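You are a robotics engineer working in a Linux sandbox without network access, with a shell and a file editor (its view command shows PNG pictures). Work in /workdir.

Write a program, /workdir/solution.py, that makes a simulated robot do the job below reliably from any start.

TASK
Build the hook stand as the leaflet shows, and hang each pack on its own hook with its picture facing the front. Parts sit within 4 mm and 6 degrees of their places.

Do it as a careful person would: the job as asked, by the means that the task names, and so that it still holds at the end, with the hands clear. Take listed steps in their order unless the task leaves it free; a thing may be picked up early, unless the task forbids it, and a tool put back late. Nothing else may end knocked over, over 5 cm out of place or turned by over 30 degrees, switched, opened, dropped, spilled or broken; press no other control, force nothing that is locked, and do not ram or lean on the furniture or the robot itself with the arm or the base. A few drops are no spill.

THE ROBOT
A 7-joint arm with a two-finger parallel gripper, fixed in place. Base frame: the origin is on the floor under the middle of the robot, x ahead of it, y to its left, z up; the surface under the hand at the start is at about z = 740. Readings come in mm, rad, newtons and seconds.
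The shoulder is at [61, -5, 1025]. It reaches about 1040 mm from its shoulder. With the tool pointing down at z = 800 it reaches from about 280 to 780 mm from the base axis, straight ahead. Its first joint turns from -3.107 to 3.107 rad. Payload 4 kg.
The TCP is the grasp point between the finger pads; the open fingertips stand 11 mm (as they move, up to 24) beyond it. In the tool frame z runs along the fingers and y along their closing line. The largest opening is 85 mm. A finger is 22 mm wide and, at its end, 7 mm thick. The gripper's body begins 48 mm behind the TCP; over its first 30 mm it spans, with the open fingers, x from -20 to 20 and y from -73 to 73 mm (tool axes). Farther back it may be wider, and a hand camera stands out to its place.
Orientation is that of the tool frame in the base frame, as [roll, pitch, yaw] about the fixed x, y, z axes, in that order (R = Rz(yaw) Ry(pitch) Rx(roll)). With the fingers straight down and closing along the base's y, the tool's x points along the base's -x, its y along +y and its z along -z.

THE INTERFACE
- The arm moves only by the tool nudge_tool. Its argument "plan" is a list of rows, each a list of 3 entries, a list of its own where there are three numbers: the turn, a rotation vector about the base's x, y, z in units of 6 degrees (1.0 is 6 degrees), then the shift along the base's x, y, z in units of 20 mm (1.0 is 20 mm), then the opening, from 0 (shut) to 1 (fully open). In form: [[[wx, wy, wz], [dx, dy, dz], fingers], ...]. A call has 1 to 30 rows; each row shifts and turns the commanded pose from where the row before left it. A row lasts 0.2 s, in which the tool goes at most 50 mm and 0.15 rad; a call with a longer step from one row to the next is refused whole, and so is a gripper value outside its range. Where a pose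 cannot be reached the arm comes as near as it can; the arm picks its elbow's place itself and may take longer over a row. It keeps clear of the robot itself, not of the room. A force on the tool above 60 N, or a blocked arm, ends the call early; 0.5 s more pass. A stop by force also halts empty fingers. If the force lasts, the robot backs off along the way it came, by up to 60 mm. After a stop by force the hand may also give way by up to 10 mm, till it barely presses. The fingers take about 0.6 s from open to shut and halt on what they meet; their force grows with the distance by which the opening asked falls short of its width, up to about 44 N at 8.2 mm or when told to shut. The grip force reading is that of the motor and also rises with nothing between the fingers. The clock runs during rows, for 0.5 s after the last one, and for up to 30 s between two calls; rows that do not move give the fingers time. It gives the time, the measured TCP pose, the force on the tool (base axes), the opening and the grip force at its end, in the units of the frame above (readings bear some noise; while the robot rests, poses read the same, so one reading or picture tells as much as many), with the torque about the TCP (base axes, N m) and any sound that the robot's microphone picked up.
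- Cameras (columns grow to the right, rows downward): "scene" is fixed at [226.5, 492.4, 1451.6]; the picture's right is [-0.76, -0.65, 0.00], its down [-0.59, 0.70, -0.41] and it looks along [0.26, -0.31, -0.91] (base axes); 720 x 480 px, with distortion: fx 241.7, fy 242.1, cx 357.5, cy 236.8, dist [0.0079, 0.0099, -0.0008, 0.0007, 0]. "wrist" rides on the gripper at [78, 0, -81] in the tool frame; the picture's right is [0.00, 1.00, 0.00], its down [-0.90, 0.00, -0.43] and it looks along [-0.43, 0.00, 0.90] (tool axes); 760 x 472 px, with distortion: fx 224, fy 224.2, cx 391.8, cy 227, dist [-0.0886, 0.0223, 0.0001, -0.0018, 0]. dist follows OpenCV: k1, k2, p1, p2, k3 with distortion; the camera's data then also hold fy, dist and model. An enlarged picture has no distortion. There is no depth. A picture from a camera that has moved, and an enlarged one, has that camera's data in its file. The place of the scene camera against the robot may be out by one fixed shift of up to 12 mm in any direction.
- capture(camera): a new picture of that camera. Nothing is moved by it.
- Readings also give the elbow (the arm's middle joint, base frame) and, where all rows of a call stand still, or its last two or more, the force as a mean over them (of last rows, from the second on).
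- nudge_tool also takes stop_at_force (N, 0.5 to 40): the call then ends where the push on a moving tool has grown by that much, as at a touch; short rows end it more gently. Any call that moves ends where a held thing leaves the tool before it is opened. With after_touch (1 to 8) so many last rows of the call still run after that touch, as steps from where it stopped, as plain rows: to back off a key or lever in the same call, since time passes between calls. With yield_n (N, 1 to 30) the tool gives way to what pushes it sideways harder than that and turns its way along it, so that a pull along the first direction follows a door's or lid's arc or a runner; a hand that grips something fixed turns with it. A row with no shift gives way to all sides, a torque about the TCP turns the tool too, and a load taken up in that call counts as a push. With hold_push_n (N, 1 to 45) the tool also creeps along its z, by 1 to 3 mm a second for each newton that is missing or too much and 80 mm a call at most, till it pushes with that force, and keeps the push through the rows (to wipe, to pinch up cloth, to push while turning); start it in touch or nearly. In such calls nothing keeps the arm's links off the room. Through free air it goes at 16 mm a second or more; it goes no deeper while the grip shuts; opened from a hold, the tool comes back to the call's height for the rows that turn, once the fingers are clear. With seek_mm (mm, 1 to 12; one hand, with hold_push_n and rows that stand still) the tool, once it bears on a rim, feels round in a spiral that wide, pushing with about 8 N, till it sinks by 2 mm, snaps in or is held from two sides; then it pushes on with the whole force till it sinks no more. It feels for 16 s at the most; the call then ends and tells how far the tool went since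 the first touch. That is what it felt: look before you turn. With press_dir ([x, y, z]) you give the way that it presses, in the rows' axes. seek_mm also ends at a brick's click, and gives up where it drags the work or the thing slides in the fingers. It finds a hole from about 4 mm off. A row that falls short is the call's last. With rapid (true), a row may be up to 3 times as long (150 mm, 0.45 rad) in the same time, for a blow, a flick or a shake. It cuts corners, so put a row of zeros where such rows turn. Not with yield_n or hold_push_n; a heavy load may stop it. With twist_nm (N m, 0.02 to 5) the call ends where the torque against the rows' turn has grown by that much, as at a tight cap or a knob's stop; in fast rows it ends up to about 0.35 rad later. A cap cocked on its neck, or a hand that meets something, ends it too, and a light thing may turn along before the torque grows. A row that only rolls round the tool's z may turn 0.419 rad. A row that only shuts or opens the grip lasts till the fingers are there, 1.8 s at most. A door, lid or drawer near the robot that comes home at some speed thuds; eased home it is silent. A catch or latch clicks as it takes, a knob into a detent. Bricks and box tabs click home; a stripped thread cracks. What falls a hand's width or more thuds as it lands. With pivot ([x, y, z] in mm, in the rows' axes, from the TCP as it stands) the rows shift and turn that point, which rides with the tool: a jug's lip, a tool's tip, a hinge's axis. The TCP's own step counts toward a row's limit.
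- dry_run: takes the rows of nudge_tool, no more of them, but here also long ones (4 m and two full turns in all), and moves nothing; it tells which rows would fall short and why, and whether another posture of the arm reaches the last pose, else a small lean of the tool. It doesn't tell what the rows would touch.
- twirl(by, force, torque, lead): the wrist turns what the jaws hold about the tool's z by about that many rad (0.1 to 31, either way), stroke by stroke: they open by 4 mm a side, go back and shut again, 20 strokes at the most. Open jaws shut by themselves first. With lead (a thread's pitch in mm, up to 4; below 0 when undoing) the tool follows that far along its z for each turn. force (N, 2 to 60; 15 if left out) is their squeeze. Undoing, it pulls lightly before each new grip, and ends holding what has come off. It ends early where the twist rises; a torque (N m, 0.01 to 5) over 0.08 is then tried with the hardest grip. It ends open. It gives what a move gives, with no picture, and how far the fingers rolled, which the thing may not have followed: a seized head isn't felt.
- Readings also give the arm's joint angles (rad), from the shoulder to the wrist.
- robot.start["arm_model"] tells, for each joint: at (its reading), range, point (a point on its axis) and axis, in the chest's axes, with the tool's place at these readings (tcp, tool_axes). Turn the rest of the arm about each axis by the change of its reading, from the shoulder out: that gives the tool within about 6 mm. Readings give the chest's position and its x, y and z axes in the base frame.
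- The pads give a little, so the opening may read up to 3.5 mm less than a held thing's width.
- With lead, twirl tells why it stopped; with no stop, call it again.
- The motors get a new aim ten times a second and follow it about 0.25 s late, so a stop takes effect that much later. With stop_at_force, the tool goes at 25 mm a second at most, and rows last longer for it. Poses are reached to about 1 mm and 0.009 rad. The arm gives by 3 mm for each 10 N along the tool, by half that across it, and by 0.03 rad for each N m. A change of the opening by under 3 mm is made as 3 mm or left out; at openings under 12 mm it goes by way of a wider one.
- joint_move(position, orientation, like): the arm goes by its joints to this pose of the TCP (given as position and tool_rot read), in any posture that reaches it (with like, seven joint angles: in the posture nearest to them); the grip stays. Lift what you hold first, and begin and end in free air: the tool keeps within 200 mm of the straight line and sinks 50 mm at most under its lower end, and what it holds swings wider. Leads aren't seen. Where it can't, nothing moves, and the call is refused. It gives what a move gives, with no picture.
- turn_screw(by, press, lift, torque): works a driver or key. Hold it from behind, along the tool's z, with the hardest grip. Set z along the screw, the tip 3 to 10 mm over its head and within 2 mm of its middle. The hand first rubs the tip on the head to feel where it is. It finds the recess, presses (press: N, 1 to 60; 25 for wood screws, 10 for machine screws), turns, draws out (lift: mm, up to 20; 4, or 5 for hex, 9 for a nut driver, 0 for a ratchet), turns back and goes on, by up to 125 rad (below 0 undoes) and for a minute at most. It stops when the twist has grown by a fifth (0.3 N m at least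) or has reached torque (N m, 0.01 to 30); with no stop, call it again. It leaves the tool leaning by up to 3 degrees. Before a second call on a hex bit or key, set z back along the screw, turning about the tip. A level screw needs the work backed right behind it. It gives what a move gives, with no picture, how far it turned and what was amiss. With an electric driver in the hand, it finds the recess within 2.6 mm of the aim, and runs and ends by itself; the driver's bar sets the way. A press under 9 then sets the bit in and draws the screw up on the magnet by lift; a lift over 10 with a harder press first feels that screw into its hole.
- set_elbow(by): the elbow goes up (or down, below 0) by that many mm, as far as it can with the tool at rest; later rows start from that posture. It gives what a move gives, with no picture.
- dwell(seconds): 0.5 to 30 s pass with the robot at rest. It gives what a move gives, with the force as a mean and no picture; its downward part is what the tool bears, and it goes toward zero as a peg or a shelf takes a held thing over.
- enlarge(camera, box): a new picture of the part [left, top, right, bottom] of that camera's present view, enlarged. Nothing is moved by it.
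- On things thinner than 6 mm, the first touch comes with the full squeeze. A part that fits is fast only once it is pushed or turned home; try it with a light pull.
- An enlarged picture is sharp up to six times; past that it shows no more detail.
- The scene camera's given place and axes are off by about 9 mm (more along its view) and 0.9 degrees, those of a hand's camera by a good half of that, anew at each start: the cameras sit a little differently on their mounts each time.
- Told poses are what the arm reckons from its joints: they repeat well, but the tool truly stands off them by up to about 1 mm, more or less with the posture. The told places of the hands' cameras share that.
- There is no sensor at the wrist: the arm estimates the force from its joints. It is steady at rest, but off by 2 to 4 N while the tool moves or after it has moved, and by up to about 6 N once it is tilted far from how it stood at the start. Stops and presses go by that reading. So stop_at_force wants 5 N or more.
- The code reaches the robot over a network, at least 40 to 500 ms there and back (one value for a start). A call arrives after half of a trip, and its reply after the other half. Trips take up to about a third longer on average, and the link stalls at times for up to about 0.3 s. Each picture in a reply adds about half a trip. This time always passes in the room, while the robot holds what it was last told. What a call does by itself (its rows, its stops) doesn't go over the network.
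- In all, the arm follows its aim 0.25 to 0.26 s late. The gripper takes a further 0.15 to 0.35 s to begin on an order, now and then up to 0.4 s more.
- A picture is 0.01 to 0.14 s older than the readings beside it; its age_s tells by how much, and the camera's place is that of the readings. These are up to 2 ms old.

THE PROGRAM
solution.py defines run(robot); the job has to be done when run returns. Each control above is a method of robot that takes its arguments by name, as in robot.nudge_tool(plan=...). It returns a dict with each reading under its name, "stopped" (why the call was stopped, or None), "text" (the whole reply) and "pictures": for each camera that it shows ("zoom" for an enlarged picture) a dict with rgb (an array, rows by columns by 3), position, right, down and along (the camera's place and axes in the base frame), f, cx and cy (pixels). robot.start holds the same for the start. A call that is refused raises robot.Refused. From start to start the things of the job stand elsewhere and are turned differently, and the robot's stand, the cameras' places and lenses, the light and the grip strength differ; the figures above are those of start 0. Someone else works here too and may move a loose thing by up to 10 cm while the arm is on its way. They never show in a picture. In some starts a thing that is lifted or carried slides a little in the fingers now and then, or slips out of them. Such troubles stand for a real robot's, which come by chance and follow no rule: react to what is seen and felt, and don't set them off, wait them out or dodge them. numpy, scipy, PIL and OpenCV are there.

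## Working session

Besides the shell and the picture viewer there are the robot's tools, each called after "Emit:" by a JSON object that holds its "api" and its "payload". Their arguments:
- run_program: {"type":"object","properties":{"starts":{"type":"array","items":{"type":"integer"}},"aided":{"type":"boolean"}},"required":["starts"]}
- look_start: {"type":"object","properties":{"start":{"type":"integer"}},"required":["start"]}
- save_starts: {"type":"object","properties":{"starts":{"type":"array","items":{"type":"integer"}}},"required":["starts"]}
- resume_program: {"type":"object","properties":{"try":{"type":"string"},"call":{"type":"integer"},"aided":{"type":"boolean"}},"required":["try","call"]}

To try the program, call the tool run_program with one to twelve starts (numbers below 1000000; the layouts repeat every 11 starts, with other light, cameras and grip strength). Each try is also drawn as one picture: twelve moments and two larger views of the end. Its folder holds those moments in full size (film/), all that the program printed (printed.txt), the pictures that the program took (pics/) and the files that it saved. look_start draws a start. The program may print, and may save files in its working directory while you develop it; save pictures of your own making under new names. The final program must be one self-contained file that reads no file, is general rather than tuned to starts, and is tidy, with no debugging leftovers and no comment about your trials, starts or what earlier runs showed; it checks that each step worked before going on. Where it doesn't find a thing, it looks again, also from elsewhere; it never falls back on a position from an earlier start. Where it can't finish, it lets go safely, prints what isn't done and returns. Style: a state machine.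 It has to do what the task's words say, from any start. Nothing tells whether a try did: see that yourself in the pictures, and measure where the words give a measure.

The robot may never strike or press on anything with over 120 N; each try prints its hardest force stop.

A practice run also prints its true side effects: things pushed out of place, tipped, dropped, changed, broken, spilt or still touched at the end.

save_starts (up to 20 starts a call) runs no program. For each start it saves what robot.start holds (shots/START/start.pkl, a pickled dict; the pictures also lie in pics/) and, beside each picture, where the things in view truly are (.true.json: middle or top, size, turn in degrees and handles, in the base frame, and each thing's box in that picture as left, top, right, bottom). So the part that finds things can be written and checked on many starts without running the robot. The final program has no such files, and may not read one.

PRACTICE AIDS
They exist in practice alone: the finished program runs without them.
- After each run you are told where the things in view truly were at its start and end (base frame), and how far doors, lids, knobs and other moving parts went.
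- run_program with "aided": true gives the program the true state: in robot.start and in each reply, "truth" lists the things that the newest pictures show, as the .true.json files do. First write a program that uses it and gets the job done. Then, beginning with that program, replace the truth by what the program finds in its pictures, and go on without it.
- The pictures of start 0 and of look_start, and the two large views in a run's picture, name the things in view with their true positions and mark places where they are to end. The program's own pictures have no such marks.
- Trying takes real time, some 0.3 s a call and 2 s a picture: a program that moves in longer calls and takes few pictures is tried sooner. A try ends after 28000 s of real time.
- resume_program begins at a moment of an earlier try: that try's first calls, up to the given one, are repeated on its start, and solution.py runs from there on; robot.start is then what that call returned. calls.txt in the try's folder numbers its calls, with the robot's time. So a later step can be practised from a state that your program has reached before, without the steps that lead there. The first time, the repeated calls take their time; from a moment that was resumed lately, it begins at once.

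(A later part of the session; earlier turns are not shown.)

```bash
cd /workdir && cat src/e_parts.py
```

```text
# ----------------------------------------------------------------------------- parts

# The tool's pose in the part's frame, the width held, the opening asked, the lean and a cost.
Grasp = collections.namedtuple("Grasp", "pose width ask lean cost")


def grasps(width, ask, points, spins, leans, depths, side=np.eye(4)):
    """Grasps from the part's top or another side, the fingertips `depth` beyond each point."""
    found = []
    for (i, point), spin, lean, (j, depth) in itertools.product(
            enumerate(points), spins, leans, enumerate(depths)):
        pose = shift(*point) @ side @ turn(Z_AXIS, spin) @ turn(Y_AXIS, lean) @ POINT_DOWN
        found.append(Grasp(pose @ shift(z=depth - fingertip(width)), width, ask, lean,
                           30 * i + 15 * j + abs(lean) + 0.3 * max(lean, 0)))
    return found


def either_way(*angles):
    return [sign * angle for angle in angles for sign in (-1, 1)]


# How an upright thing shows from above: as a level rectangle of its colour round `middle`.
# It is tried at these turns, and may be off by so much (mm and degrees).
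Patch = collections.namedtuple("Patch", "middle length width turns shift turn")


@dataclasses.dataclass(eq=False)
class Kind:
    """What all things of one sort share."""

    shape: Shape
    patch: Patch = None
    paint: np.ndarray = ()  # points that show the thing's colour
    grasps: list = ()
    spare_grasps: list = ()  # for a part that has fallen over
    rests: list = ()  # the attitudes in which it may be set down, the best first
    twins: list = (np.eye(4),)  # turns that leave it the same
    way_in: list = ()  # shifts from its place that lead it there
    press: float = 0.0  # how far past its place it is sent
    guard: float = 14.0  # the force (N) at which that move is given up
    pivot: tuple = (0, 0, 0)  # where it is borne
    play: tuple = ()  # how far it may sit off a seat, as shifts and turns about the pivot


UPRIGHT, HALF_TURN, QUARTERS = np.eye(4), turn(Z_AXIS, 180), (0, 90, 180, 270)
ALL_ROUND = np.arange(-180, 180, 15)
FOOT_KIND = Kind(
    FOOT, Patch((0, -36, 10), 201, 29, (0, 180), 15, 4), grid(span(95, 10), [-48, -24], [10]),
    [grasp for x in (-115, 115)
     for grasp in grasps(24, 0, [(x, 35, 26)], QUARTERS, span(20, 10), [6])])
BLOCK_KIND = Kind(
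    BLOCK, Patch((0, 0, 15), 265, 65, (0, 180), 15, 5), grid(span(125, 10), [-25], [8]))
LEAFLET_KIND = Kind(
    LEAFLET, Patch((0, 20, 5), 420, 30, (0, 180), 25, 4), grid(span(200, 10), [2], [4]))
POST_KIND = Kind(
    POST, grasps=grasps(15, 0, [(0, 0, 57)], QUARTERS, span(60, 10), (14, -1)),
    spare_grasps=grasps(15, 0, [(0, 0, 50), (0, 0, 25), (0, 0, 0)], QUARTERS,
                        either_way(35, 45, 55, 70, 90), (4, 0, -4)),
    rests=[turn(Y_AXIS, 90)],
    twins=[turn(Z_AXIS, spin) @ turn(X_AXIS, end) for end in (0, 180) for spin in QUARTERS],
    way_in=[(0, 0, 42), (0, 0, 0)], press=3.0, pivot=(0, 0, -60), play=(3, 3, 4, 2, 2, 2))
BAR_KIND = Kind(
    BAR, Patch((0, 0, 22), 254, 10, [0], 8, 4), grid(span(120, 6), [0], [15]),
    grasps(8, 0, [(x, 0, 12) for x in (0, 25, -25)], (0, 180), span(30, 10), (9, 4)),
    grasps(8, 0, [(x, 0, 12) for x in (0, 36, -36)], (0, 180), ALL_ROUND, [3])
    + grasps(24.2, 0, [(36, 0, 13.1), (-36, 0, 13.1)], (0, 180), ALL_ROUND, (2, -1),
             turn(X_AXIS, 90)),
    rests=[UPRIGHT, turn(Y_AXIS, 90), turn(X_AXIS, 90), turn(X_AXIS, 180)],
    twins=[UPRIGHT, HALF_TURN],
    way_in=[(0, 0, 31), (0, 0, 0)], press=3.0, play=(5, 5, 5, 1.5, 1.5, 1.5))
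BETWEEN_HOOKS = grasps(8, 8, [(x, 0, 20) for x in (36, -36)], (0, 180), span(30, 10), [4])
HOOK_KIND = Kind(
    HOOK, grasps=grasps(13.6, 0, [(0, 0, -9)], (0, 180), span(40, 10), (10, 5)),
    spare_grasps=grasps(13.6, 0, [(0, 0, -9), (5, 0, -7), (-5, 0, -7)], (0, 180), ALL_ROUND,
                        (4, -1))
    + grasps(26, 0, [(0, 0, -12)], (90, 270), ALL_ROUND, (4, -2, -6))
    + grasps(19, 0, [(0, -25, -26), (0, -48, -26)], (90, 270), ALL_ROUND, (8, 3)),
    rests=[turn(X_AXIS, 5), turn(Y_AXIS, 90), turn(Y_AXIS, -90),
           *(turn(X_AXIS, angle) for angle in (-39, -90, -112, 160))],
    way_in=[(0, -3, 38), (0, -3, 23.5), (0, -0.2, 23.5), (0, -0.2, 0)], press=2.0,
    play=(5, 4, 0.5, 5, 1, 2))
PACK_KIND = Kind(
    PACK, Patch((0, 0, 75), 46, 22, (0, 45, 90, 135), 20, 24), grid([-19, 19], [0], [80, 89, 99]),
    grasps(46, 43, [(0, 0, 62)], (90, 270), span(50, 10), (6, -5)),
    grasps(46, 43, [(0, 0, 55), (0, 0, 30)], (90, 270), ALL_ROUND, (6, 0, -4))
    + grasps(21.8, 19, [(0, 0, 50), (0, 0, 30)], (0, 180), ALL_ROUND, (6, -5)),
    rests=[UPRIGHT, turn(X_AXIS, -90), turn(X_AXIS, 90), turn(Y_AXIS, 90), turn(Y_AXIS, -90)],
    way_in=[(0, -53, 6), (0, -30, 6), (0, -20, 4.5), (0, 0, 4), (0, 0, 0.5)], guard=8,
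    pivot=(0, 0, 94), play=(5, 10, 2, 4, 3, 6))

# Places as the leaflet shows them, and where the block holds its parts.
SOCKETS = [shift(x, 35, 87) for x in (-115, 115)]
BAR_PLACE = shift(0, 35, 142)
NOTCHES = [shift(x, 0, 24) for x in (-72, 0, 72)]
ON_HOOK = shift(0, -33.5, -118.5)
# The joints have play: a hook hangs a little low, and more so once the stand bears a pack.
EMPTY_SAG, LOADED_SAG = shift(0, 0, -2.0), shift(0, -2.5, -4.2)
CARD_CHROMA = np.array([0.17, 0.03, -0.2])
PACK_COLOURS = ["blue", "green", "purple"]
BLOCK_HOLES = [shift(x, 0, 83) for x in (-64, -112)]
BLOCK_RAIL = [shift(x, 17, 48) for x in (-12.5, 45.5, 103.5)]


class Thing(Body):
    """Something on the bench; its pose is None while it is not found.

    holder: the thing that it stands in or hangs on.  slot: which of its kind's places it is for.
    home: it has been seen to sit there as it should.  doubtful: something has happened since.
    tries: how often its handling has failed.
    urgent: it has fallen or is hemmed in, and is fetched before more parts get in the way.
    pushes: where it lay each time that it was pushed, and that push.
    """

    def __init__(self, name, kind, colour="steel", slot=None):
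        super().__init__(kind.shape, None)
        self.name, self.kind, self.colour, self.slot = name, kind, colour, slot
        self.tries, self.urgent, self.pushes = 0, False, []
        self.lose()

    def lose(self):
        self.pose, self.holder, self.home, self.doubtful = None, None, False, False
        self.facing_known = self.kind is not PACK_KIND

    def offset_from(self, place):
        """How far the pivot is from where it would be at this place, in the place's axes."""
        return carry(inverse(place) @ self.pose, self.kind.pivot) - self.kind.pivot


class Bench:
    """All that is known about the things on the bench."""

    def __init__(self):
        self.foot = Thing("foot", FOOT_KIND, "yellow")
        self.block = Thing("hook block", BLOCK_KIND, "pine")
        self.posts = [Thing(f"post {i + 1}", POST_KIND) for i in range(2)]
        self.bar = Thing("crossbar", BAR_KIND, "red", 0)
        self.hooks = [Thing(f"hook {i + 1}", HOOK_KIND) for i in range(3)]
        self.packs = [Thing(f"{colour} pack", PACK_KIND, colour, slot)
                      for slot, colour in enumerate(PACK_COLOURS)]
        self.steps = [self.posts, [self.bar], self.hooks, self.packs]
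        self.parts = [part for step in self.steps for part in step]
        self.things = [self.foot, self.block, *self.parts]
        self.leaflets = []
        self.white = None

    def bodies(self, *but):
        return [thing for thing in self.things + self.leaflets
                if thing.pose is not None and thing not in but]

    def holds(self, holder, body):
        return body in self.parts and body.holder is holder

    def borne_by(self, part):
        """The parts of the next step that rest on this one."""
        kind = {POST_KIND: BAR_KIND, BAR_KIND: HOOK_KIND, HOOK_KIND: PACK_KIND}.get(part.kind)
        return [other for other in self.parts
                if other.kind is kind and other.holder is part.holder is self.foot
                and (kind is not PACK_KIND or other.slot == part.slot)]

    def doubt(self):
        for part in self.parts:
            part.doubtful = part.home

    def to_review(self):
        """The doubtful parts that bear no part in its place, which would vouch for them."""
        return [part for part in self.parts[::-1] if part.home and part.doubtful
                and not any(other.home for other in self.borne_by(part))]

    def move(self, thing, pose):
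        """Gives a thing a new pose; what it holds goes with it."""
        for part in self.parts:
            if part.holder is thing:
                part.pose = pose @ inverse(thing.pose) @ part.pose
        thing.pose = pose

    def vacant_slots(self, part):
        """The places that would do for this part, and that no other has taken."""
        step = next(step for step in self.steps if part in step)
        taken = [other.slot for other in step if other is not part and other.holder is self.foot]
        return [slot for slot in ([part.slot] if part in self.packs else range(len(step)))
                if slot not in taken]

    def free_slots(self, part):
        """The places that this part may go to now: none till the steps before it are done."""
        earlier = itertools.takewhile(lambda other: other.kind is not part.kind, self.parts)
        return self.vacant_slots(part) if all(other.home for other in earlier) else []

    def drawn_place(self, kind, slot):
        """The place in the leaflet, in the foot's frame."""
        if kind is POST_KIND:
            return SOCKETS[slot]
        if kind is BAR_KIND:
            return BAR_PLACE
        return BAR_PLACE @ NOTCHES[slot] @ (ON_HOOK if kind is PACK_KIND else UPRIGHT)

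    def place(self, kind, slot):
        """Where the part has to go."""
        drawn = self.foot.pose @ self.drawn_place(kind, slot)
        if kind is not PACK_KIND:
            return drawn
        loaded = any(pack.holder for pack in self.packs)
        return drawn @ (LOADED_SAG if loaded else EMPTY_SAG)

    def sits_well(self, part, slack=1.0):
        """Whether the part is borne at its place, and level."""
        place = self.place(part.kind, part.slot)
        turned = np.degrees(place[:3, :3].T @ rotation_between(place, part.pose))
        allowed = np.array((6, 1.2, 1.2) if part.kind is BAR_KIND else (8, 6, 6))
        return (np.linalg.norm(part.offset_from(place)) < 4 * slack
                and (np.abs(turned) < slack * allowed).all())

    def settle(self, part):
        """Takes note of it where a part that was lost has come to rest in a place of the stand."""
        for slot in self.vacant_slots(part):
            place = self.place(part.kind, slot)
            part.pose = min((part.pose @ twin for twin in part.kind.twins),
                            key=lambda pose: gap(pose, place)[1])
            leeway = (8, 35 if part.kind is PACK_KIND else 8, 12)
            if (np.abs(part.offset_from(place)) < leeway).all() and part.pose[2, 2] > 0.9:
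                part.slot, part.holder = slot, self.foot
                part.home = self.sits_well(part) and part.facing_known
                return

    def way_to(self, pose, kind):
        """The poses that lead a part of this kind to this pose on the stand."""
        return [shift(*self.foot.pose[:3, :3] @ offset) @ pose for offset in kind.way_in]

    def way_out(self, part):
        """The part's poses from clear of its holder down to where it is."""
        if part.holder is self.foot:
            return self.way_to(part.pose, part.kind)[:-1] + [part.pose]
        for rise in [40] if part.holder else range(16, 65, 8):
            lifted = Body(part.shape, shift(z=rise) @ part.pose)
            if all(lifted.clearance(other, 5) > 4 for other in self.bodies(part)
                   if part.clearance(other, 5) < 2):
                break
        return [lifted.pose, part.pose]


def tint(thing, body, pictures, others, white):
    """The share of the thing's painted points that show its colour with it at this pose."""
    if not len(thing.kind.paint):
        return 1.0
    points, values = carry(body.pose, thing.kind.paint), [np.zeros(0)]
    for picture in pictures:
        index = picture.unhidden(points, others)
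        if len(index):
            mask = picture.mask(thing.colour, white)
            values.append(sample(mask, picture.project(points[index])[None])[0])
    values = np.concatenate(values)
    return values.mean() if len(values) else 0.0


def plausible(thing, body, pictures, others, white):
    """Whether the thing at this pose would be clear of all else, and shows its colour there."""
    solid = [other for other in others if other.shape is not BLOCK or thing.shape is not POST]
    return (body.lowest > TABLE_Z - 4 and all(body.clearance(other) > -3 for other in solid)
            and tint(thing, body, pictures, others, white) > 0.5)


def sightings(thing, view, others):
    """Yields each likely place of the thing, upright on the bench top."""
    middle, length, width, turns, off, askew = thing.kind.patch
    for patch in view.patches(thing.colour, TABLE_Z + middle[2], length, width, 6):
        guesses = [Body(thing.shape, patch @ turn(Z_AXIS, angle) @ inverse(shift(*middle)))
                   for angle in turns]
        found = max((locate(guess, patch, (off, off, 0, 0, 0, askew), view.pictures, others)
                     for guess in guesses), key=lambda body: body.rating)
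        if found.rating > 0.5 and plausible(thing, found, view.pictures, others, view.white):
            yield found


def search(thing, view, others):
    """The best sighting of the whole thing, or None."""
    best = None
    for found in sightings(thing, view, others):
        whole = any(picture.inside(picture.project(found.corners), -10).all()
                    for picture in view.pictures)
        if whole and (best is None or found.rating > best.rating):
            best = found
            if best.rating > 0.72:
                break
    return best


def identify(part, spot, pictures, others, changes):
    """The part as it lies near this spot in whatever attitude, or None."""
    def fit(guess, off, askew, rivals):
        return locate(guess, shift(*guess.middle), (off,) * 3 + (askew,) * 3, pictures, others,
                      rivals)

    guesses = scan(part.shape, spot, pictures, others, changes)
    found = [fit(guess, 1.5 * part.shape.radius / SCAN_CELLS, 8, 1) for guess in guesses]
    for count, off in ((4, part.shape.radius / 14), (2, 3)):
        found = sorted(found, key=lambda body: -body.rating)[:count]
        found += [fit(body, off, 5, 6) for body in found]
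    found = [body for body in found if body.rating > 0.62
             and plausible(part, body, pictures, others, changes.view.white)]
    return max(found, key=lambda body: body.rating, default=None)


def search_leaflets(view, others):
    """The leaflets that face the robot; the hand has to keep clear of them."""
    leaflets, wood = [], view.share("wood", TABLE_Z)
    found = sightings(Thing("leaflet", LEAFLET_KIND, "pale"), view, others)
    for sheet in sorted(found, key=lambda body: -body.rating):
        before = carry(sheet.pose, grid(span(200, 10), [-12], [0]))
        if (sheet.rating > 0.6 and sheet.pose[:3, 1] @ (sheet.middle - SHOULDER) > 0
                and view.look_up(wood, before).mean() > 0.4
                and all(sheet.clearance(other) > 0 for other in leaflets)):
            leaflets.append(sheet)
    return leaflets


def faces_front(pack, picture, others, white):
    """Whether the pack's -y face is the one with the picture; None where that is unclear.

    The picture is printed on the pack's own colour, while the back is plain card.
    """
    def chroma(points):
        logs = np.log(sample(picture.tone(1), picture.project(points)[None])[0] ** 2 / white)
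        return logs - logs.mean(1, keepdims=True) - CARD_CHROMA

    slant = pack.pose[:3, 1] @ unit(picture.eye - pack.middle)
    face = carry(pack.pose, grid(span(18, 3), [math.copysign(11, slant)], np.arange(36, 69, 2)))
    face = face[picture.unhidden(face, [pack, *others])]
    tab = carry(pack.pose, grid([-19, 19], [0], np.arange(78, 101, 2)))
    tab = tab[picture.unhidden(tab, others)]
    if abs(slant) < 0.3 or len(face) < 80 or len(tab) < 5:
        return None
    own = np.median(chroma(tab), axis=0)
    coloured = np.percentile(chroma(face) @ own / (own @ own), 85)
    return None if 0.27 < coloured < 0.36 else bool((coloured > 0.3) == (slant < 0))
```

```bash
cd /workdir && cat src/g_job.py | head -330
```

```text
# --------------------------------------------------------------------- state machine

State = enum.Enum("State", "CALIBRATE FIND_FOOT SURVEY SEEK SET_FOOT CHOOSE PUSH APPROACH GRIP "
                           "CARRY INSERT SET_DOWN RELEASE VERIFY STRAIGHTEN REVIEW PARK DONE")
# How far things are sought from where they should be: shifts (mm) and turns (degrees).
ON_BENCH = [(8, 8, 0, 0, 0, 5), (30, 30, 0, 0, 0, 12)]
ON_STAND = [(6, 6, 0, 0, 0, 2), (30, 30, 0, 0, 0, 6)]
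JUST_TAKEN = [(2, 1, 1, 0.5, 1, 0.5), (9, 1, 1, 0.5, 1, 0.5)]
IN_HAND = [(slide, 1, slide, 0.5, swing, 0.5)
           for slide, swing in ((2, 2), (7, 5), (22, 3), (14, 18), (5, 5))]
FAR_IN_HAND = [(35, 1, 35, 0.5, 60, 0.5), (5, 2, 5, 4, 5, 4)]
# Shifts of the way in, one for each attempt with the same hold.
DITHERS = [(0, 0, 0), (0, 0, 0), (1, 1, 2), (-1, -1, -2), (1, -1, -1), (-1, 1, 1)]
# Where the bench is looked at from: bearings from the foot's, radius and height.
SURVEYS = [((26, 0, -28), 440, 1270), ((-14, 14, 40), 420, 1160), ((20, -10, -45), 520, 1200)]
CLEAR_SIGHTING = 0.63
FREE_AIR = 1130.0  # the height from which the arm may move by its joints
TRIES_PER_PART = 15
TROUBLES_IN_ALL = 30


def overview(direction, radius=440, height=1270):
    place = around(min(direction, LEFTMOST_HIGH), radius, height)
    return place @ turn(Y_AXIS, -10) @ HALF_TURN @ POINT_DOWN


def retreat(path, tool):
    """The poses of the path that the tool has passed, the latest first."""
    left = gap(tool, path[-1])[0]
    return [path[0], *(pose for pose in path[1:] if gap(pose, path[-1])[0] > left)][::-1]


class Job:
    """Each state is a method that does one step, checks it and names the next state."""

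    def __init__(self, robot):
        self.robot = robot
        self.arm = Arm(robot)
        self.camera = Camera(robot, self.arm)
        self.bench = Bench()
        self.planner = Planner(self.bench)
        self.direction = 0.0  # the bearing round which the bench is surveyed
        self.view = None  # the latest map of the bench
        self.first_view, self.first_poses = None, {}
        self.keep_out = []  # where something unknown may lie
        self.part = self.plan = None  # what is being worked on, and how
        self.load = None  # the held part, in the tool's frame
        self.misses = 0  # attempts that failed with the present hold
        self.troubles = 0
        self.straightened = False

    def run(self):
        state = State.CALIBRATE
        while state is not State.DONE:
            try:
                state = getattr(self, state.name.lower())()
            except (Trouble, self.robot.Refused) as trouble:
                print(f"{state.name}: {trouble}")
                state = self.recover(state, trouble)
        undone = [part.name for part in self.bench.parts if not part.home]
        print("Not in place: " + ", ".join(undone) if undone else "The stand is complete.")

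    def recover(self, state, trouble):
        self.troubles += 1
        self.keep_out = []
        self.bench.doubt()
        if self.part and not isinstance(trouble, Moved):
            self.part.tries += 1
            self.misses += 2
        if state is State.PARK:
            return State.DONE
        if self.troubles > TROUBLES_IN_ALL:
            return State.PARK
        if state in (State.FIND_FOOT, State.CALIBRATE):
            return state if self.troubles < 4 else State.PARK
        return State.SURVEY

    # Moving.

    def obstacles(self):
        return self.bench.bodies(self.part if self.load else None) + self.keep_out

    def go(self, poses, **options):
        """Moves the tool and makes sure that a held part came along."""
        arrived = self.arm.move(poses, **options) if len(poses) else True
        if self.load:
            self.part.pose = self.arm.pose @ self.load.pose
            if not self.gripping():
                self.load = None
                self.part.lose()
                raise Trouble(f"the {self.part.name} has left the fingers")
        return arrived

    def gripping(self):
        grasp = self.plan.grasp
        return max(grasp.width - 5, grasp.ask + 0.6) < self.arm.width < grasp.width + 3

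    def paths_to(self, target):
        return route(self.arm.aim, target, Cargo(self.arm.opening, self.load), self.obstacles())

    def travel(self, target, watch=False):
        """Goes up, across and down; with `watch` it looks at the bench before going down."""
        paths = self.paths_to(target)
        if not paths:
            raise Trouble("no free way")
        up, across, down = paths
        arrived = self.go(up[1:] + across[1:])
        if self.arm.askew and self.arm.pose[2, 3] > FREE_AIR:
            self.arm.unwind(across[-1])
        if self.arm.askew:
            self.arm.raise_elbow()
        if not arrived:
            raise Trouble("stopped on the way")
        if watch:
            self.watch()
        if not self.go(down[1:], guard=15, settle=3):
            self.go(retreat(down, self.arm.pose))
            raise Trouble("stopped on the way down")

    # Looking.

    def measure(self, thing, frame, freedoms, picture, enough=1.0):
        """The best fit of the thing's outline; the farther off it is, the better it has to be."""
        best = thing
        for freedom in freedoms:
            found = locate(best, frame, freedom, [picture], self.bench.bodies(thing), rivals=6)
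            if best is thing or found.merit > best.merit + 0.13 * min(found.distance_to(best), 8):
                best = found
            if best.rating > enough:
                break
        return best

    def measure_at_rest(self, thing, picture):
        if thing.holder:
            pivot = thing.pose @ shift(*thing.kind.pivot)
            return self.measure(thing, pivot, [thing.kind.play], picture)
        return self.measure(thing, shift(*thing.middle), ON_BENCH, picture)

    def measure_in_hand(self, freedoms, margin=14, enough=1.0):
        pads = self.arm.pose @ shift(z=fingertip(self.plan.grasp.width) - 12)
        picture = self.camera.close_up(self.part.corners, margin)
        return self.measure(self.part, pads, freedoms, picture, enough)

    def measure_load(self, freedoms=IN_HAND):
        """Measures how the part sits in the fingers; returns how far it has slid."""
        part, found = self.part, self.measure_in_hand(freedoms)
        if found.rating < CLEAR_SIGHTING:
            found = self.measure_in_hand(FAR_IN_HAND, margin=50)
        if found.rating < CLEAR_SIGHTING:
            raise Trouble(f"cannot make out the {part.name} in the fingers")
        slid = found.distance_to(part)
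        part.pose, self.load.pose = found.pose, inverse(self.arm.pose) @ found.pose
        return slid

    def has_arrived(self, place, enough):
        """Whether the part is at this place, going by the arm and by what can still be seen."""
        if np.linalg.norm(self.part.offset_from(place)) > 5:
            return False
        found = self.measure_in_hand(IN_HAND[:2], enough=enough)
        return found.rating > enough and found.distance_to(self.part) < 8

    def measure_stand(self, support):
        """Measures where the stand is, by its foot or by a part of it."""
        foot, picture = self.bench.foot, self.camera.close_up(support.corners)
        found = self.measure(support, shift(*support.middle), ON_STAND, picture)
        if found.rating < CLEAR_SIGHTING:
            raise Moved(f"the {support.name} is not where it was")
        self.bench.move(foot, found.pose @ inverse(support.pose) @ foot.pose)

    def on_view(self, thing, picture):
        """Whether the picture shows enough of the thing to judge where it is."""
        length = sum(outline.weights.sum()
                     for outline in outlines(thing, [picture], self.bench.bodies(thing)))
        return length > 2.5 * thing.shape.radius and picture.inside(picture.project(thing.middle))

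    def standing_free(self):
        """The things that stand by themselves and can be told from afar."""
        return [thing for thing in self.bench.things if thing.kind.patch and not thing.holder
                and not (self.load and thing is self.part)]

    def watch(self):
        """Makes sure that the things in view still stand where they did."""
        picture = self.camera.wide()
        for thing in self.standing_free():
            if thing.pose is not None and self.on_view(thing, picture):
                found = self.measure(thing, shift(*thing.middle), ON_BENCH[:1], picture)
                if found.rating < 0.55 or gap(found.pose, thing.pose)[0] > 6:
                    raise Moved(f"the {thing.name} is not where it was")

    def find(self, thing):
        """Finds a thing in the latest map; True if it is there."""
        bench = self.bench
        if thing.pose is not None:
            found = locate(thing, shift(*thing.middle), ON_BENCH[0], self.view.pictures,
                           bench.bodies(thing))
            if found.rating > 0.62:
                if gap(found.pose, thing.pose)[0] > 4:
                    bench.move(thing, found.pose)
                return True
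        others = [body for body in bench.bodies(thing) if not bench.holds(thing, body)]
        found = search(thing, self.view, others)
        if not found:
            return False
        if thing is bench.block and thing.pose is None:
            for part, seat in zip(bench.posts + bench.hooks, BLOCK_HOLES + BLOCK_RAIL):
                part.pose, part.holder = found.pose @ seat, thing
            thing.pose = found.pose
        bench.move(thing, found.pose)
        thing.facing_known = thing.kind is not PACK_KIND
        return True

    def close_ups(self, thing, count=3):
        """Yields pictures of the thing, each from another side."""
        self.arm.opening = FULL_OPENING
        taken = []
        for tool, sight in viewpoints(thing, self.camera.place, self.arm.aim, self.obstacles()):
            if all(sight @ other < 0.85 for other in taken) and self.paths_to(tool):
                self.travel(tool)
                yield self.camera.close_up(thing.corners, 25)
                taken.append(sight)
                if len(taken) == count:
                    return

    def read_facing(self, pack, picture):
        """Turns the pack's pose so that its picture is at the front; True if it was not."""
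        front = faces_front(pack, picture, self.bench.bodies(pack), self.bench.white)
        pack.facing_known |= front is not None
        if front is False:
            pack.pose = pack.pose @ HALF_TURN
        return front is False

    def inspect_pack(self, pack):
        for picture in self.close_ups(pack):
            found = self.measure_at_rest(pack, picture)
            if found.rating < CLEAR_SIGHTING:
                pack.lose()
                raise Trouble(f"the {pack.name} is not where it was")
            pack.pose = found.pose
            self.read_facing(pack, picture)
            if pack.facing_known:
                return
        raise Trouble(f"cannot tell which way the {pack.name} faces")

    def confirm(self, part, pictures, slack=1.0):
        """Looks at a part that was put somewhere, until it is seen to sit there well."""
        bench, seen = self.bench, False
        for picture in pictures:
            found = self.measure_at_rest(part, picture)
            if found.rating < CLEAR_SIGHTING:
                continue
            seen, part.pose = True, found.pose
            if not part.holder:
                return
            if not bench.sits_well(part, slack):
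                self.measure_stand(bench.foot)
                part.pose = found.pose
            if part.kind is PACK_KIND:
                self.read_facing(part, picture)
            if bench.sits_well(part, slack):
                part.home, part.doubtful = True, False
                if part.kind in (POST_KIND, BAR_KIND):
                    part.pose = bench.place(part.kind, part.slot)
                return
        part.home = False
        if not seen:
            part.lose()
        raise Trouble(f"the {part.name} is not as it was put")

    # Handling.

    def hover_over(self, thing, plan):
        """Brings the open hand near its grasp and measures the thing from there."""
        self.arm.opening = plan.take
        self.travel(thing.pose @ plan.grasp.pose @ shift(z=-BACK_OFF), watch=True)
        picture = self.camera.close_up(thing.corners, 20)
        found = self.measure_at_rest(thing, picture)
        if found.rating < CLEAR_SIGHTING or gap(found.pose, thing.pose)[0] > 10:
            if thing is self.part:
                thing.lose()
            raise Trouble(f"the {thing.name} is not where it was")
        self.bench.move(thing, found.pose)
        return picture

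    def take(self, thing):
        """Shuts the fingers on the thing; where that fails, the hand draws back."""
        grasp = self.plan.grasp
        seat = thing.pose @ grasp.pose
        self.go([seat @ shift(z=-BACK_OFF)], step=15, settle=0)
        if self.go([seat], step=8, guard=10):
            self.arm.set_opening(grasp.ask)
            if self.gripping():
                return
        self.let_go(self.plan.take)
        raise Trouble(f"could not take hold of the {thing.name}")

    def let_go(self, opening):
        self.arm.set_opening(opening)
        self.load = None
        self.go([self.arm.aim @ shift(z=-20), self.arm.aim @ shift(z=-BACK_OFF)], step=12, settle=3)

    def adopt(self, plan):
        """Takes up a plan; from now on the part is known by the twin that the plan uses."""
        self.plan = plan
        self.part.pose = self.part.pose @ plan.twin
        if self.load:
            self.load.pose = self.load.pose @ plan.twin
        return State.CARRY if self.load else State.APPROACH

    def way_in(self):
        return self.planner.way_in(self.part, self.plan.slot, self.plan.spot)

    # States.

    def calibrate(self):
        """Looks at the open fingers from a few places to learn how the camera sits on the hand."""
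        start, pictures = min(bearing(self.arm.pose[:3, 3]), LEFTMOST_HIGH - 24), []
        self.arm.opening = FULL_OPENING
        rise = max(0, FREE_AIR - self.arm.aim[2, 3])
        self.go([within_reach(shift(z=rise) @ self.arm.aim, False)])
        for offset in (0, -25, 25, -50):
            if self.arm.askew:
                self.arm.unwind(overview(start + offset))
        for offset in (0, 12, 24, -12):
            self.travel(overview(start + offset))
            pictures = pictures[-1:] + [self.camera.fingers()]
            pads = locate(Body(PADS, UPRIGHT), UPRIGHT, (16, 16, 16, 1.5, 1.5, 1.5), pictures, [],
                          rivals=6)
            if len(pictures) > 1 and pads.rating > 0.85:
```

```bash
cd /workdir && cat src/g_job.py | tail -n +331
```

```text
                refine(pads, UPRIGHT, np.repeat([9, 0.03], 3), pictures, [], (0.5, 0.4, 0.3))
                self.camera.place = inverse(pads.pose) @ self.camera.place
                return State.FIND_FOOT
        raise Trouble("cannot make out the fingers")

    def find_foot(self):
        start = bearing(self.arm.pose[:3, 3])
        for direction in sorted(range(-130, 81, 30), key=lambda angle: abs(angle - start)):
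            self.travel(overview(direction))
            picture = self.camera.wide()
            found = search(self.bench.foot, TopView([picture], white_of([picture])), [])
            if found:
                self.bench.foot.pose, self.direction = found.pose, bearing(found.middle)
                return State.SURVEY
        raise Trouble("the foot is nowhere to be seen")

    def survey(self):
        """Finds the things that stand free, looking from further places while one is missing."""
        bench, pictures = self.bench, []
        self.arm.opening = self.arm.opening if self.load else FULL_OPENING
        missing = [thing for thing in self.standing_free()
                   if thing.pose is not None or not self.first_view]
        for offsets, radius, height in SURVEYS:
            for offset in offsets:
                self.travel(overview(self.direction + offset, radius, height))
                pictures.append(self.camera.wide())
            bench.white = white_of(pictures)
            self.view = TopView(pictures, bench.white)
            missing = [thing for thing in missing if not self.find(thing)]
            bench.leaflets = bench.leaflets or search_leaflets(self.view, bench.bodies())
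            if not missing:
                break
        for thing in missing:
            if thing in bench.parts:
                thing.lose()
            elif thing.pose is None:
                raise Trouble(f"the {thing.name} is nowhere to be seen")
        if not self.first_view:
            self.first_view = self.view
            self.first_poses = {part: part.pose for part in bench.parts}
        return State.CHOOSE

    def seek(self):
        """Looks closely for a lost part, in any attitude, wherever the bench has changed."""
        part, bench, best = self.part, self.bench, None
        changes = Changes(self.view, self.first_view, Body(part.shape, self.first_poses[part]))
        known = [other for other in bench.parts if other.pose is not None]
        half = 0.8 * part.shape.radius + 8
        for spot in itertools.islice(changes.spots(part.colour, known, part.shape.radius), 4):
            self.keep_out = [Body(Shape([(-half, half) * 3], spacing=8), shift(*spot))]
            pictures = list(self.close_ups(self.keep_out[0]))
            found = pictures and identify(part, spot, pictures, bench.bodies(), changes)
            if found and (best is None or found.rating > best.rating):
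                best = found
                if best.rating > 0.68:
                    break
        self.keep_out = []
        if not best:
            part.tries += 2
            raise Trouble(f"the {part.name} is nowhere to be seen")
        part.pose, part.urgent = best.pose, True
        if not part.facing_known:
            self.inspect_pack(part)
        bench.settle(part)
        return State.CHOOSE

    def set_foot(self):
        """Draws the foot nearer by its sockets, since the stand would be out of reach."""
        foot, planner = self.bench.foot, self.planner
        self.part = None
        foot.tries += 1
        others, loose = self.bench.bodies(foot), [self.bench.bar, *self.bench.packs]
        goal = planner.foot_goal(others)
        if goal is None:
            return self.clear_way(planner.foot_goal(self.bench.bodies(foot, *loose)), others)
        self.first_view = None
        for _ in SOCKETS:
            self.plan = planner.drag(goal)
            if not self.plan:
                break
            self.hover_over(foot, self.plan)
            self.take(foot)
            self.go([self.plan.spot @ self.plan.grasp.pose], step=5, guard=25)
            self.bench.move(foot, laid_flat(self.arm.pose @ inverse(self.plan.grasp.pose)))
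            self.let_go(self.plan.leave)
            self.measure_stand(foot)
        return State.SURVEY

    def clear_way(self, goal, others):
        """Plans to set aside a part that keeps the foot from this goal."""
        for self.part in self.planner.in_the_way(goal, others) if goal is not None else ():
            plan = self.planner.set_down(self.part, self.view)
            if plan:
                return self.adopt(plan)
        return State.CHOOSE

    def choose(self):
        """Takes the next part in the leaflet's order and plans its move."""
        bench, planner = self.bench, self.planner
        if self.load:
            return self.replan()
        for self.part in bench.parts:
            if self.part.pose is None and self.part.tries < TRIES_PER_PART:
                return State.SEEK
        if bench.to_review():
            return State.REVIEW
        if (not any(part.holder is bench.foot for part in bench.parts) and bench.foot.tries < 3
                and not planner.reach_test()(bench.foot.pose, 6)):
            return State.SET_FOOT
        due = [part for part in bench.parts
               if not part.home and part.pose is not None and part.tries < TRIES_PER_PART]
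        # Packs go from the middle, while there is room beside that hook.
        due.sort(key=lambda part: (part.slot != 1, part.tries, radius_of(part.middle)))
        groups = [[part] for part in due if part.urgent]
        groups += [[part for part in due if part in step and bench.free_slots(part)]
                   for step in bench.steps]
        for group in groups:
            state = self.plan_for(group)
            if state:
                return state
        self.part = None
        return State.PARK if due or self.straightened else State.STRAIGHTEN

    def plan_for(self, group):
        """Plans the simplest move that gets one of the parts on; None where there is none."""
        planner, parts = self.planner, [part for part in group if not self.bench.borne_by(part)]
        for self.part in parts:
            if not self.part.facing_known:
                self.inspect_pack(self.part)
            plan = planner.fitting(self.part)
            if plan:
                return self.adopt(plan)
        for detour, self.part in itertools.product((planner.stopover, planner.set_down), parts):
            plan = detour(self.part, self.view)
            if plan:
                self.part.tries += 1
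                return self.adopt(plan)
        for self.part in parts:
            self.plan = not self.part.holder and planner.push(self.part, self.view)
            if self.plan:
                return State.PUSH
        for part in group:
            aside = planner.making_room(part, self.view)
            if aside:
                part.tries, part.urgent, self.part = part.tries + 1, True, aside[0]
                return self.adopt(aside[1])
        return None

    def replan(self):
        """Plans anew for the part as it now sits in the fingers."""
        part, planner = self.part, self.planner
        held = self.plan.grasp._replace(pose=inverse(self.load.pose))
        plan = ((self.misses < len(DITHERS) and planner.fitting(part, held))
                or planner.stopover(part, self.view, held)
                or planner.set_down(part, self.view, held))
        if not plan:
            print(f"CHOOSE: there is nowhere to put the {part.name}")
            return State.PARK
        return self.adopt(plan)

    def push(self):
        """Pushes a part that cannot be taken out into the open, where it is sought anew."""
        start, end = self.plan
        self.part.tries += 1
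        self.part.pushes.append((self.part.middle, self.plan))
        self.arm.opening = PUSH_OPENING
        self.travel(start @ shift(z=-BACK_OFF), watch=True)
        if self.go([start], step=8, guard=8):
            self.go([end], step=4, guard=6)
            self.go([shift(*4 * unit(start[:3, 3] - end[:3, 3])) @ self.arm.aim], settle=0)
        self.let_go(PUSH_OPENING)
        self.part.lose()
        return State.SURVEY

    def approach(self):
        part = self.part
        picture = self.hover_over(part, self.plan)
        if part.kind is PACK_KIND and self.read_facing(part, picture):
            part.tries += 1
            return State.CHOOSE
        way_out, obstacles = self.bench.way_out(part), self.bench.bodies(part)
        if finger_room(part, way_out, self.plan.grasp, obstacles)[1] < 0.5:
            part.tries += 1
            return State.CHOOSE
        return State.GRIP

    def grip(self):
        """Takes the part, looks how it sits in the fingers, and lifts it clear."""
        part = self.part
        self.take(part)
        self.load, self.misses = Body(part.shape, inverse(self.plan.grasp.pose)), 0
        part.pose = self.arm.pose @ self.load.pose
        with contextlib.suppress(Trouble):  # the stand may be in the way; it is measured again
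            self.measure_load(JUST_TAKEN)
        way = [pose @ inverse(self.load.pose) for pose in self.bench.way_out(part)]
        if not self.go(way[-2::-1], step=8, guard=14):
            self.go(way[-1:], step=8, guard=14)
            self.let_go(self.plan.take)
            raise Trouble(f"the {part.name} does not come free")
        part.holder, part.home, part.urgent = None, False, False
        return State.CARRY

    def carry(self):
        self.travel(self.way_in()[0] @ inverse(self.load.pose), watch=True)
        return State.SET_DOWN if self.plan.slot is None else State.INSERT

    def insert(self):
        """Measures part and place, leads the part in gently and checks that it has arrived."""
        part, kind, bench = self.part, self.part.kind, self.bench
        slid = self.measure_load()
        if slid > 10:
            self.misses += 1
            return State.CHOOSE
        self.measure_stand(bench.bar if kind is HOOK_KIND else bench.foot)
        way, dither = self.way_in(), shift(*bench.foot.pose[:3, :3] @ DITHERS[self.misses])
        tools = [dither @ pose @ inverse(self.load.pose) for pose in way]
        self.go(tools[:1], step=10)
        self.go([tool for tool in tools[1:-1] for _ in range(3)]
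                + [shift(z=-kind.press) @ tools[-1]], step=6, guard=kind.guard, settle=3)
        # The stand hides much of the part now; a hold that has stood a first attempt is trusted.
        if self.has_arrived(way[-1], 0.45 if self.misses and slid < 3 else 0.56):
            return State.RELEASE
        print(f"INSERT: the {part.name} did not go in")
        part.tries += 1
        self.misses += 1
        back = [tool for tool in retreat(tools, self.arm.pose) for _ in range(2)]
        if not self.go(back, step=6, guard=10):
            return State.RELEASE  # it is wedged in its place, and settles once it is free
        return State.INSERT if self.misses < len(DITHERS) else State.CHOOSE

    def set_down(self):
        """Lowers the part onto the bench; where it cannot be made out, until it touches."""
        try:
            depth = 2
            if self.measure_load() > 10 and self.misses < 2 * len(DITHERS):
                self.misses += 1
                return State.CHOOSE
        except Trouble:
            depth = 15
        above, down = (pose @ inverse(self.load.pose) for pose in self.way_in())
        self.go([above], step=10, settle=0)
        self.go([shift(z=-depth) @ down], step=2.5, guard=6, settle=3)
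        return State.RELEASE

    def release(self):
        part = self.part
        part.pose = self.way_in()[-1]
        if self.plan.slot is not None:
            part.slot, part.holder, self.straightened = self.plan.slot, self.bench.foot, False
        self.let_go(self.plan.leave)
        return State.VERIFY

    def verify(self):
        """Looks whether the part has stayed where it was put."""
        first = self.camera.close_up(self.part.corners, 20)
        self.confirm(self.part, itertools.chain([first], self.close_ups(self.part, 2)))
        return State.CHOOSE

    def straighten(self):
        """Eases the bar back with a finger, for the packs draw the posts forward in their play."""
        bench = self.bench
        plan = all(part.home for part in bench.parts) and self.planner.straddle()
        if plan:
            self.arm.opening = plan.take
            self.travel(bench.place(BAR_KIND, 0) @ plan.grasp.pose @ shift(z=-BACK_OFF))
            self.measure_stand(bench.foot)
            seat = bench.place(BAR_KIND, 0) @ plan.grasp.pose
            touch, pushed = (shift(*bench.foot.pose[:3, 1] * (plan.take / 2 - 4 + y)) @ seat
                             for y in (-5, 5.5))
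            self.go([seat @ shift(z=-BACK_OFF)], step=15, settle=0)
            if self.go([seat], step=8, guard=10):
                self.go([blend(seat, touch, 0.5), pushed], step=1.5, guard=8)
                self.go([touch], step=0.6, settle=0)
                self.go([seat], step=3, settle=0)
            self.let_go(plan.take)
        self.straightened = True
        bench.doubt()
        return State.CHOOSE

    def review(self):
        """Looks once more at a part that was in its place."""
        self.part = self.bench.to_review()[0]
        self.confirm(self.part, self.close_ups(self.part), slack=1.75)
        return State.CHOOSE

    def park(self):
        """Lets go of what is still held, just above the bench, and takes the hand away."""
        if self.load:
            down = shift(z=TABLE_Z - self.part.lowest) @ self.arm.aim
            with contextlib.suppress(Trouble):
                self.go([down], step=4, guard=8)
            self.let_go(self.plan.grasp.width + 16)
        self.travel(overview(bearing(self.arm.pose[:3, 3])))
        return State.DONE


def run(robot):
    Job(robot).run()
```

```bash
cd /workdir && cat src/d_wseek.py && cat dev/d14.py
```

```text
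# ---------------------------------------------------------------------- fallen things

SCAN_CELLS = 15  # cells of the search grid in a shape's radius


def difference(now, then):
    """How much each pixel differs, from 0 to 1, from an earlier picture from the same place."""
    pixels = np.dstack(np.meshgrid(*map(np.arange, now.size)))
    rays = np.dstack([(pixels - now.centre) / now.focal, np.ones(pixels.shape[:2])])
    rays = rays @ now.pose[:3, :3].T
    ground = now.eye + rays * (TABLE_Z - now.eye[2]) / rays[..., 2:]
    ratio = 2 * np.log(now.tone(1) / sample(then.tone(1), then.project(ground)))
    ratio -= np.median(ratio, axis=(0, 1))
    lighter = ratio.mean(2)
    tinge = np.linalg.norm(ratio - lighter[..., None], axis=2)
    return np.clip(np.max([tinge / 0.12, lighter / 0.25, -lighter / 0.6], axis=0) - 0.6, 0, 1)


class Changes:
    """Where a lost body can be: where it `was`, and where the bench no longer looks as it did."""

    def __init__(self, view, earlier, was):
        self.view = view
        self.masks = [np.ones(now.rgb.shape[:2]) if was.pose is None
                      else np.maximum(difference(now, then), 1 - uncovered(now, [was]))
                      for now, then in zip(view.pictures, earlier.pictures)]

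    def hull(self, points, masks, spread):
        """How far all pictures agree on their masks at a two-dimensional array of points."""
        least, views = 1.0, 0
        for picture, mask in zip(self.view.pictures, masks):
            pixels = picture.project(points)
            seen = picture.inside(pixels)
            values = sample(cv2.dilate(mask, np.ones((2 * spread + 1,) * 2)), pixels)
            least, views = np.minimum(least, np.where(seen, values, 1)), views + seen
        return np.float32(least * (views / len(masks)) ** 2)

    def spots(self, colour, known, apart):
        """Yields the places where something of this colour has appeared, the clearest first."""
        cells, heights = self.view.cells, TABLE_Z + np.array([8, 20, 35, 60, 100, 150])
        masks = [mask * picture.mask(colour, self.view.white) * uncovered(picture, known)
                 for picture, mask in zip(self.view.pictures, self.masks)]
        layers = [cv2.GaussianBlur(self.hull(self.view.level(z), masks, 1), (0, 0), 12 / MAP_CELL)
                  for z in heights]
        best, layer = np.max(layers, 0), np.argmax(layers, 0)
        while best.max() > 0.02:
            cell = np.unravel_index(best.argmax(), best.shape)
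            middle = cells[cell]
            for _ in range(6):
                near = np.linalg.norm(cells - middle, axis=2) < apart
                middle = np.average(cells[near], axis=0, weights=best[near])
            yield np.array([*middle, heights[layer[cell]]])
            best[near] = best[cell] = 0


def edge_tensors(picture, others, points, blur):
    """For each point a matrix M: t M t tells how well a line along t there lies on edges.

    The edges of known bodies are left out.
    """
    grain = np.linalg.norm(points.mean((0, 1)) - picture.eye) / picture.focal
    tone = picture.tone(1 if grain > 0.35 else 2)
    across, down = (np.gradient(tone, axis=axis) / grain for axis in (1, 0))
    field = np.dstack([(across ** 2 - down ** 2).sum(2), 2 * (across * down).sum(2)])
    field = np.float32(field / ((across ** 2 + down ** 2).sum(2, keepdims=True) + 0.25))
    for outline in [line for body in others for line in outlines(body, [picture], others, 2000)]:
        for pixel in np.int32(outline.pixels).tolist():
            cv2.circle(field, pixel, round((3.5 if outline.on_wire else 2.2) / grain), 0, -1)
    pixels = picture.project(points)
    field = sample(cv2.GaussianBlur(field, (0, 0), blur / grain), pixels)
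    square, skew = np.moveaxis(field * picture.inside(pixels)[..., None], 2, 0)
    slant = (pixels - picture.centre) / picture.focal
    to_picture = picture.pose[:3, :2].T - slant[..., None] * picture.pose[:3, 2]
    flat = np.stack([-square, -skew, -skew, square], 2).reshape(*square.shape, 2, 2)
    return np.swapaxes(to_picture, 2, 3) @ flat @ to_picture


def attitudes(shape):
    """Rotations that point the shape's long side every way and roll it about that side."""
    long_side_first = np.roll(np.eye(3), np.ptp(shape.corners, axis=0).argmax(), axis=1)
    angles = [(roll, pitch, yaw) for roll, pitch in grid(np.arange(0, 360, 22.5), span(90, 10))
              for yaw in np.arange(0, 360, 360 / max(1, round(36 * math.cos(math.radians(pitch)))))]
    return Rotation.from_euler("xyz", angles, degrees=True).as_matrix() @ long_side_first


def unlike(shape, rated, apart):
    """Yields bodies at the rated poses, the best first, leaving out near neighbours."""
    given = []
    for rating, pose in sorted(rated, key=lambda entry: -entry[0]):
        body = Body(shape, pose)
        if all(body.distance_to(other) > apart for other in given):
            body.rating = rating
            given.append(body)
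            yield body


def scan(shape, spot, pictures, others, changes):
    """Bodies near the spot whose edges lie on new edges: in any attitude, and flat on the bench."""
    cell, reach = shape.radius / SCAN_CELLS, SCAN_CELLS
    floor = max(spot[2] - 2 * shape.radius, TABLE_Z - 2 * cell)
    zs = np.arange(floor, spot[2] + 2 * shape.radius, cell)
    xs, ys = (value + cell * span(2 * reach, 1) for value in spot[:2])
    points = grid(zs, ys, xs)[:, ::-1].reshape(-1, len(xs), 3)
    tensors = sum(edge_tensors(picture, others, points, 0.8 * cell) for picture in pictures)
    changed = changes.hull(points, changes.masks, round(cell / 2)).ravel()
    tensors = ((tensors + 0.1 * np.eye(3)).reshape(-1, 9).T * changed).astype(np.float32, "C")
    chosen = np.linspace(0, len(shape.points) - 1, 96).astype(int)
    local, axes = shape.points[chosen] - shape.middle, np.abs(shape.tangents[chosen]).argmax(1)
    sights = unit(np.array([spot - picture.eye for picture in pictures]))
    anyhow, flat = [], []
    for rotation in attitudes(shape):
        lines = np.float32(np.einsum("ik,jk->kij", rotation, rotation).reshape(3, 9)) @ tensors
        lines = lines.reshape(3, len(zs), len(ys), len(xs))
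        offsets = np.round(local @ rotation.T / cell).astype(int)
        middle = np.array([reach, reach, 2 - offsets[:, 2].min()])
        layers = len(zs) - reach - middle[2]
        if layers <= 0:
            continue
        total = sum(lines[axis, z:z + layers, y:y + 2 * reach + 1, x:x + 2 * reach + 1]
                    for axis, (x, y, z) in zip(axes.tolist(), (offsets + middle).tolist()))
        on_view = (1 - (sights @ rotation) ** 2).sum(0)[axes].sum()
        level = np.abs(rotation[2]).max() > 0.99 and floor < TABLE_Z
        for rated, sums in [(anyhow, total), (flat, total[:1])][:2 if level else 1]:
            x, y, z = middle + np.unravel_index(sums.argmax(), sums.shape)[::-1]
            pose = shift(xs[x], ys[y], zs[z])
            pose[:3, :3] = rotation
            rated.append((sums.max() / math.sqrt(on_view), pose @ shift(*-shape.middle)))
    return [body for rated, count in ((anyhow, 20), (flat, 14))
            for body in itertools.islice(unlike(shape, rated, 4 * cell), count)]
exec(open('/workdir/dev/lib.py').read())
import re
KEY={'po': 'post', 'cr': 'crossbar', 'bl': 'bag clip', 'gr': 'jar label', 'pu': 'sachet', 'ho': 'loop hook'}
def cases():
    for d in sorted(glob.glob('/workdir/runs/0[23]*')):
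        run=d.split('/')[-1]; ns=sorted(int(f.split('survey')[-1][:-4]) for f in glob.glob(d+'/survey*.pkl'))
        if len(ns)<2: continue
        first=None; seen=set()
        for n in ns:
            try: B=load_survey(run,n)
            except Exception as e: break
            lost=[p for p in B.parts if p.pose is None]
            if first is None or (not lost and not any(p.holder is B.foot for p in B.parts) and gap(B.foot.pose,first.foot.pose)[0]>10): first=B; continue
            for p in lost[:1]:
                T=[t for t in B.truth or [] if KEY[p.name[:2]] in t['name'] and all(np.linalg.norm(o.middle-t['centre'])>12 for o in B.parts if o.pose is not None and o.kind is p.kind)]
                if len(T)!=1 or len(lost)>1: continue
                key=(p.name,tuple((np.array(T[0]['centre'])//15).tolist()))
                if key in seen: continue
                seen.add(key); yield run,n,B,first,p,np.array(T[0]['centre'])
if __name__=='__main__':
  for run,n,B,first,p,c in cases():
    was=Body(p.shape,[q for q in first.parts if q.name==p.name][0].pose)
    ch=Changes(B.view,first.view,was); known=[o for o in B.parts if o.pose is not None]
    S=list(itertools.islice(ch.spots(p.colour,known,p.shape.radius),8))
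    D=[math.dist(s[:2],c[:2]) for s in S]; rank=next((i for i,(x,s) in enumerate(zip(D,S)) if x<0.9*p.shape.radius and abs(s[2]-c[2])<1.2*p.shape.radius),None)
    print(run,n,p.name,c,'rank',rank,'of',len(S),'' if rank is None else f'd {D[rank]:.0f} dz {S[rank][2]-c[2]:.0f}',flush=True)
```

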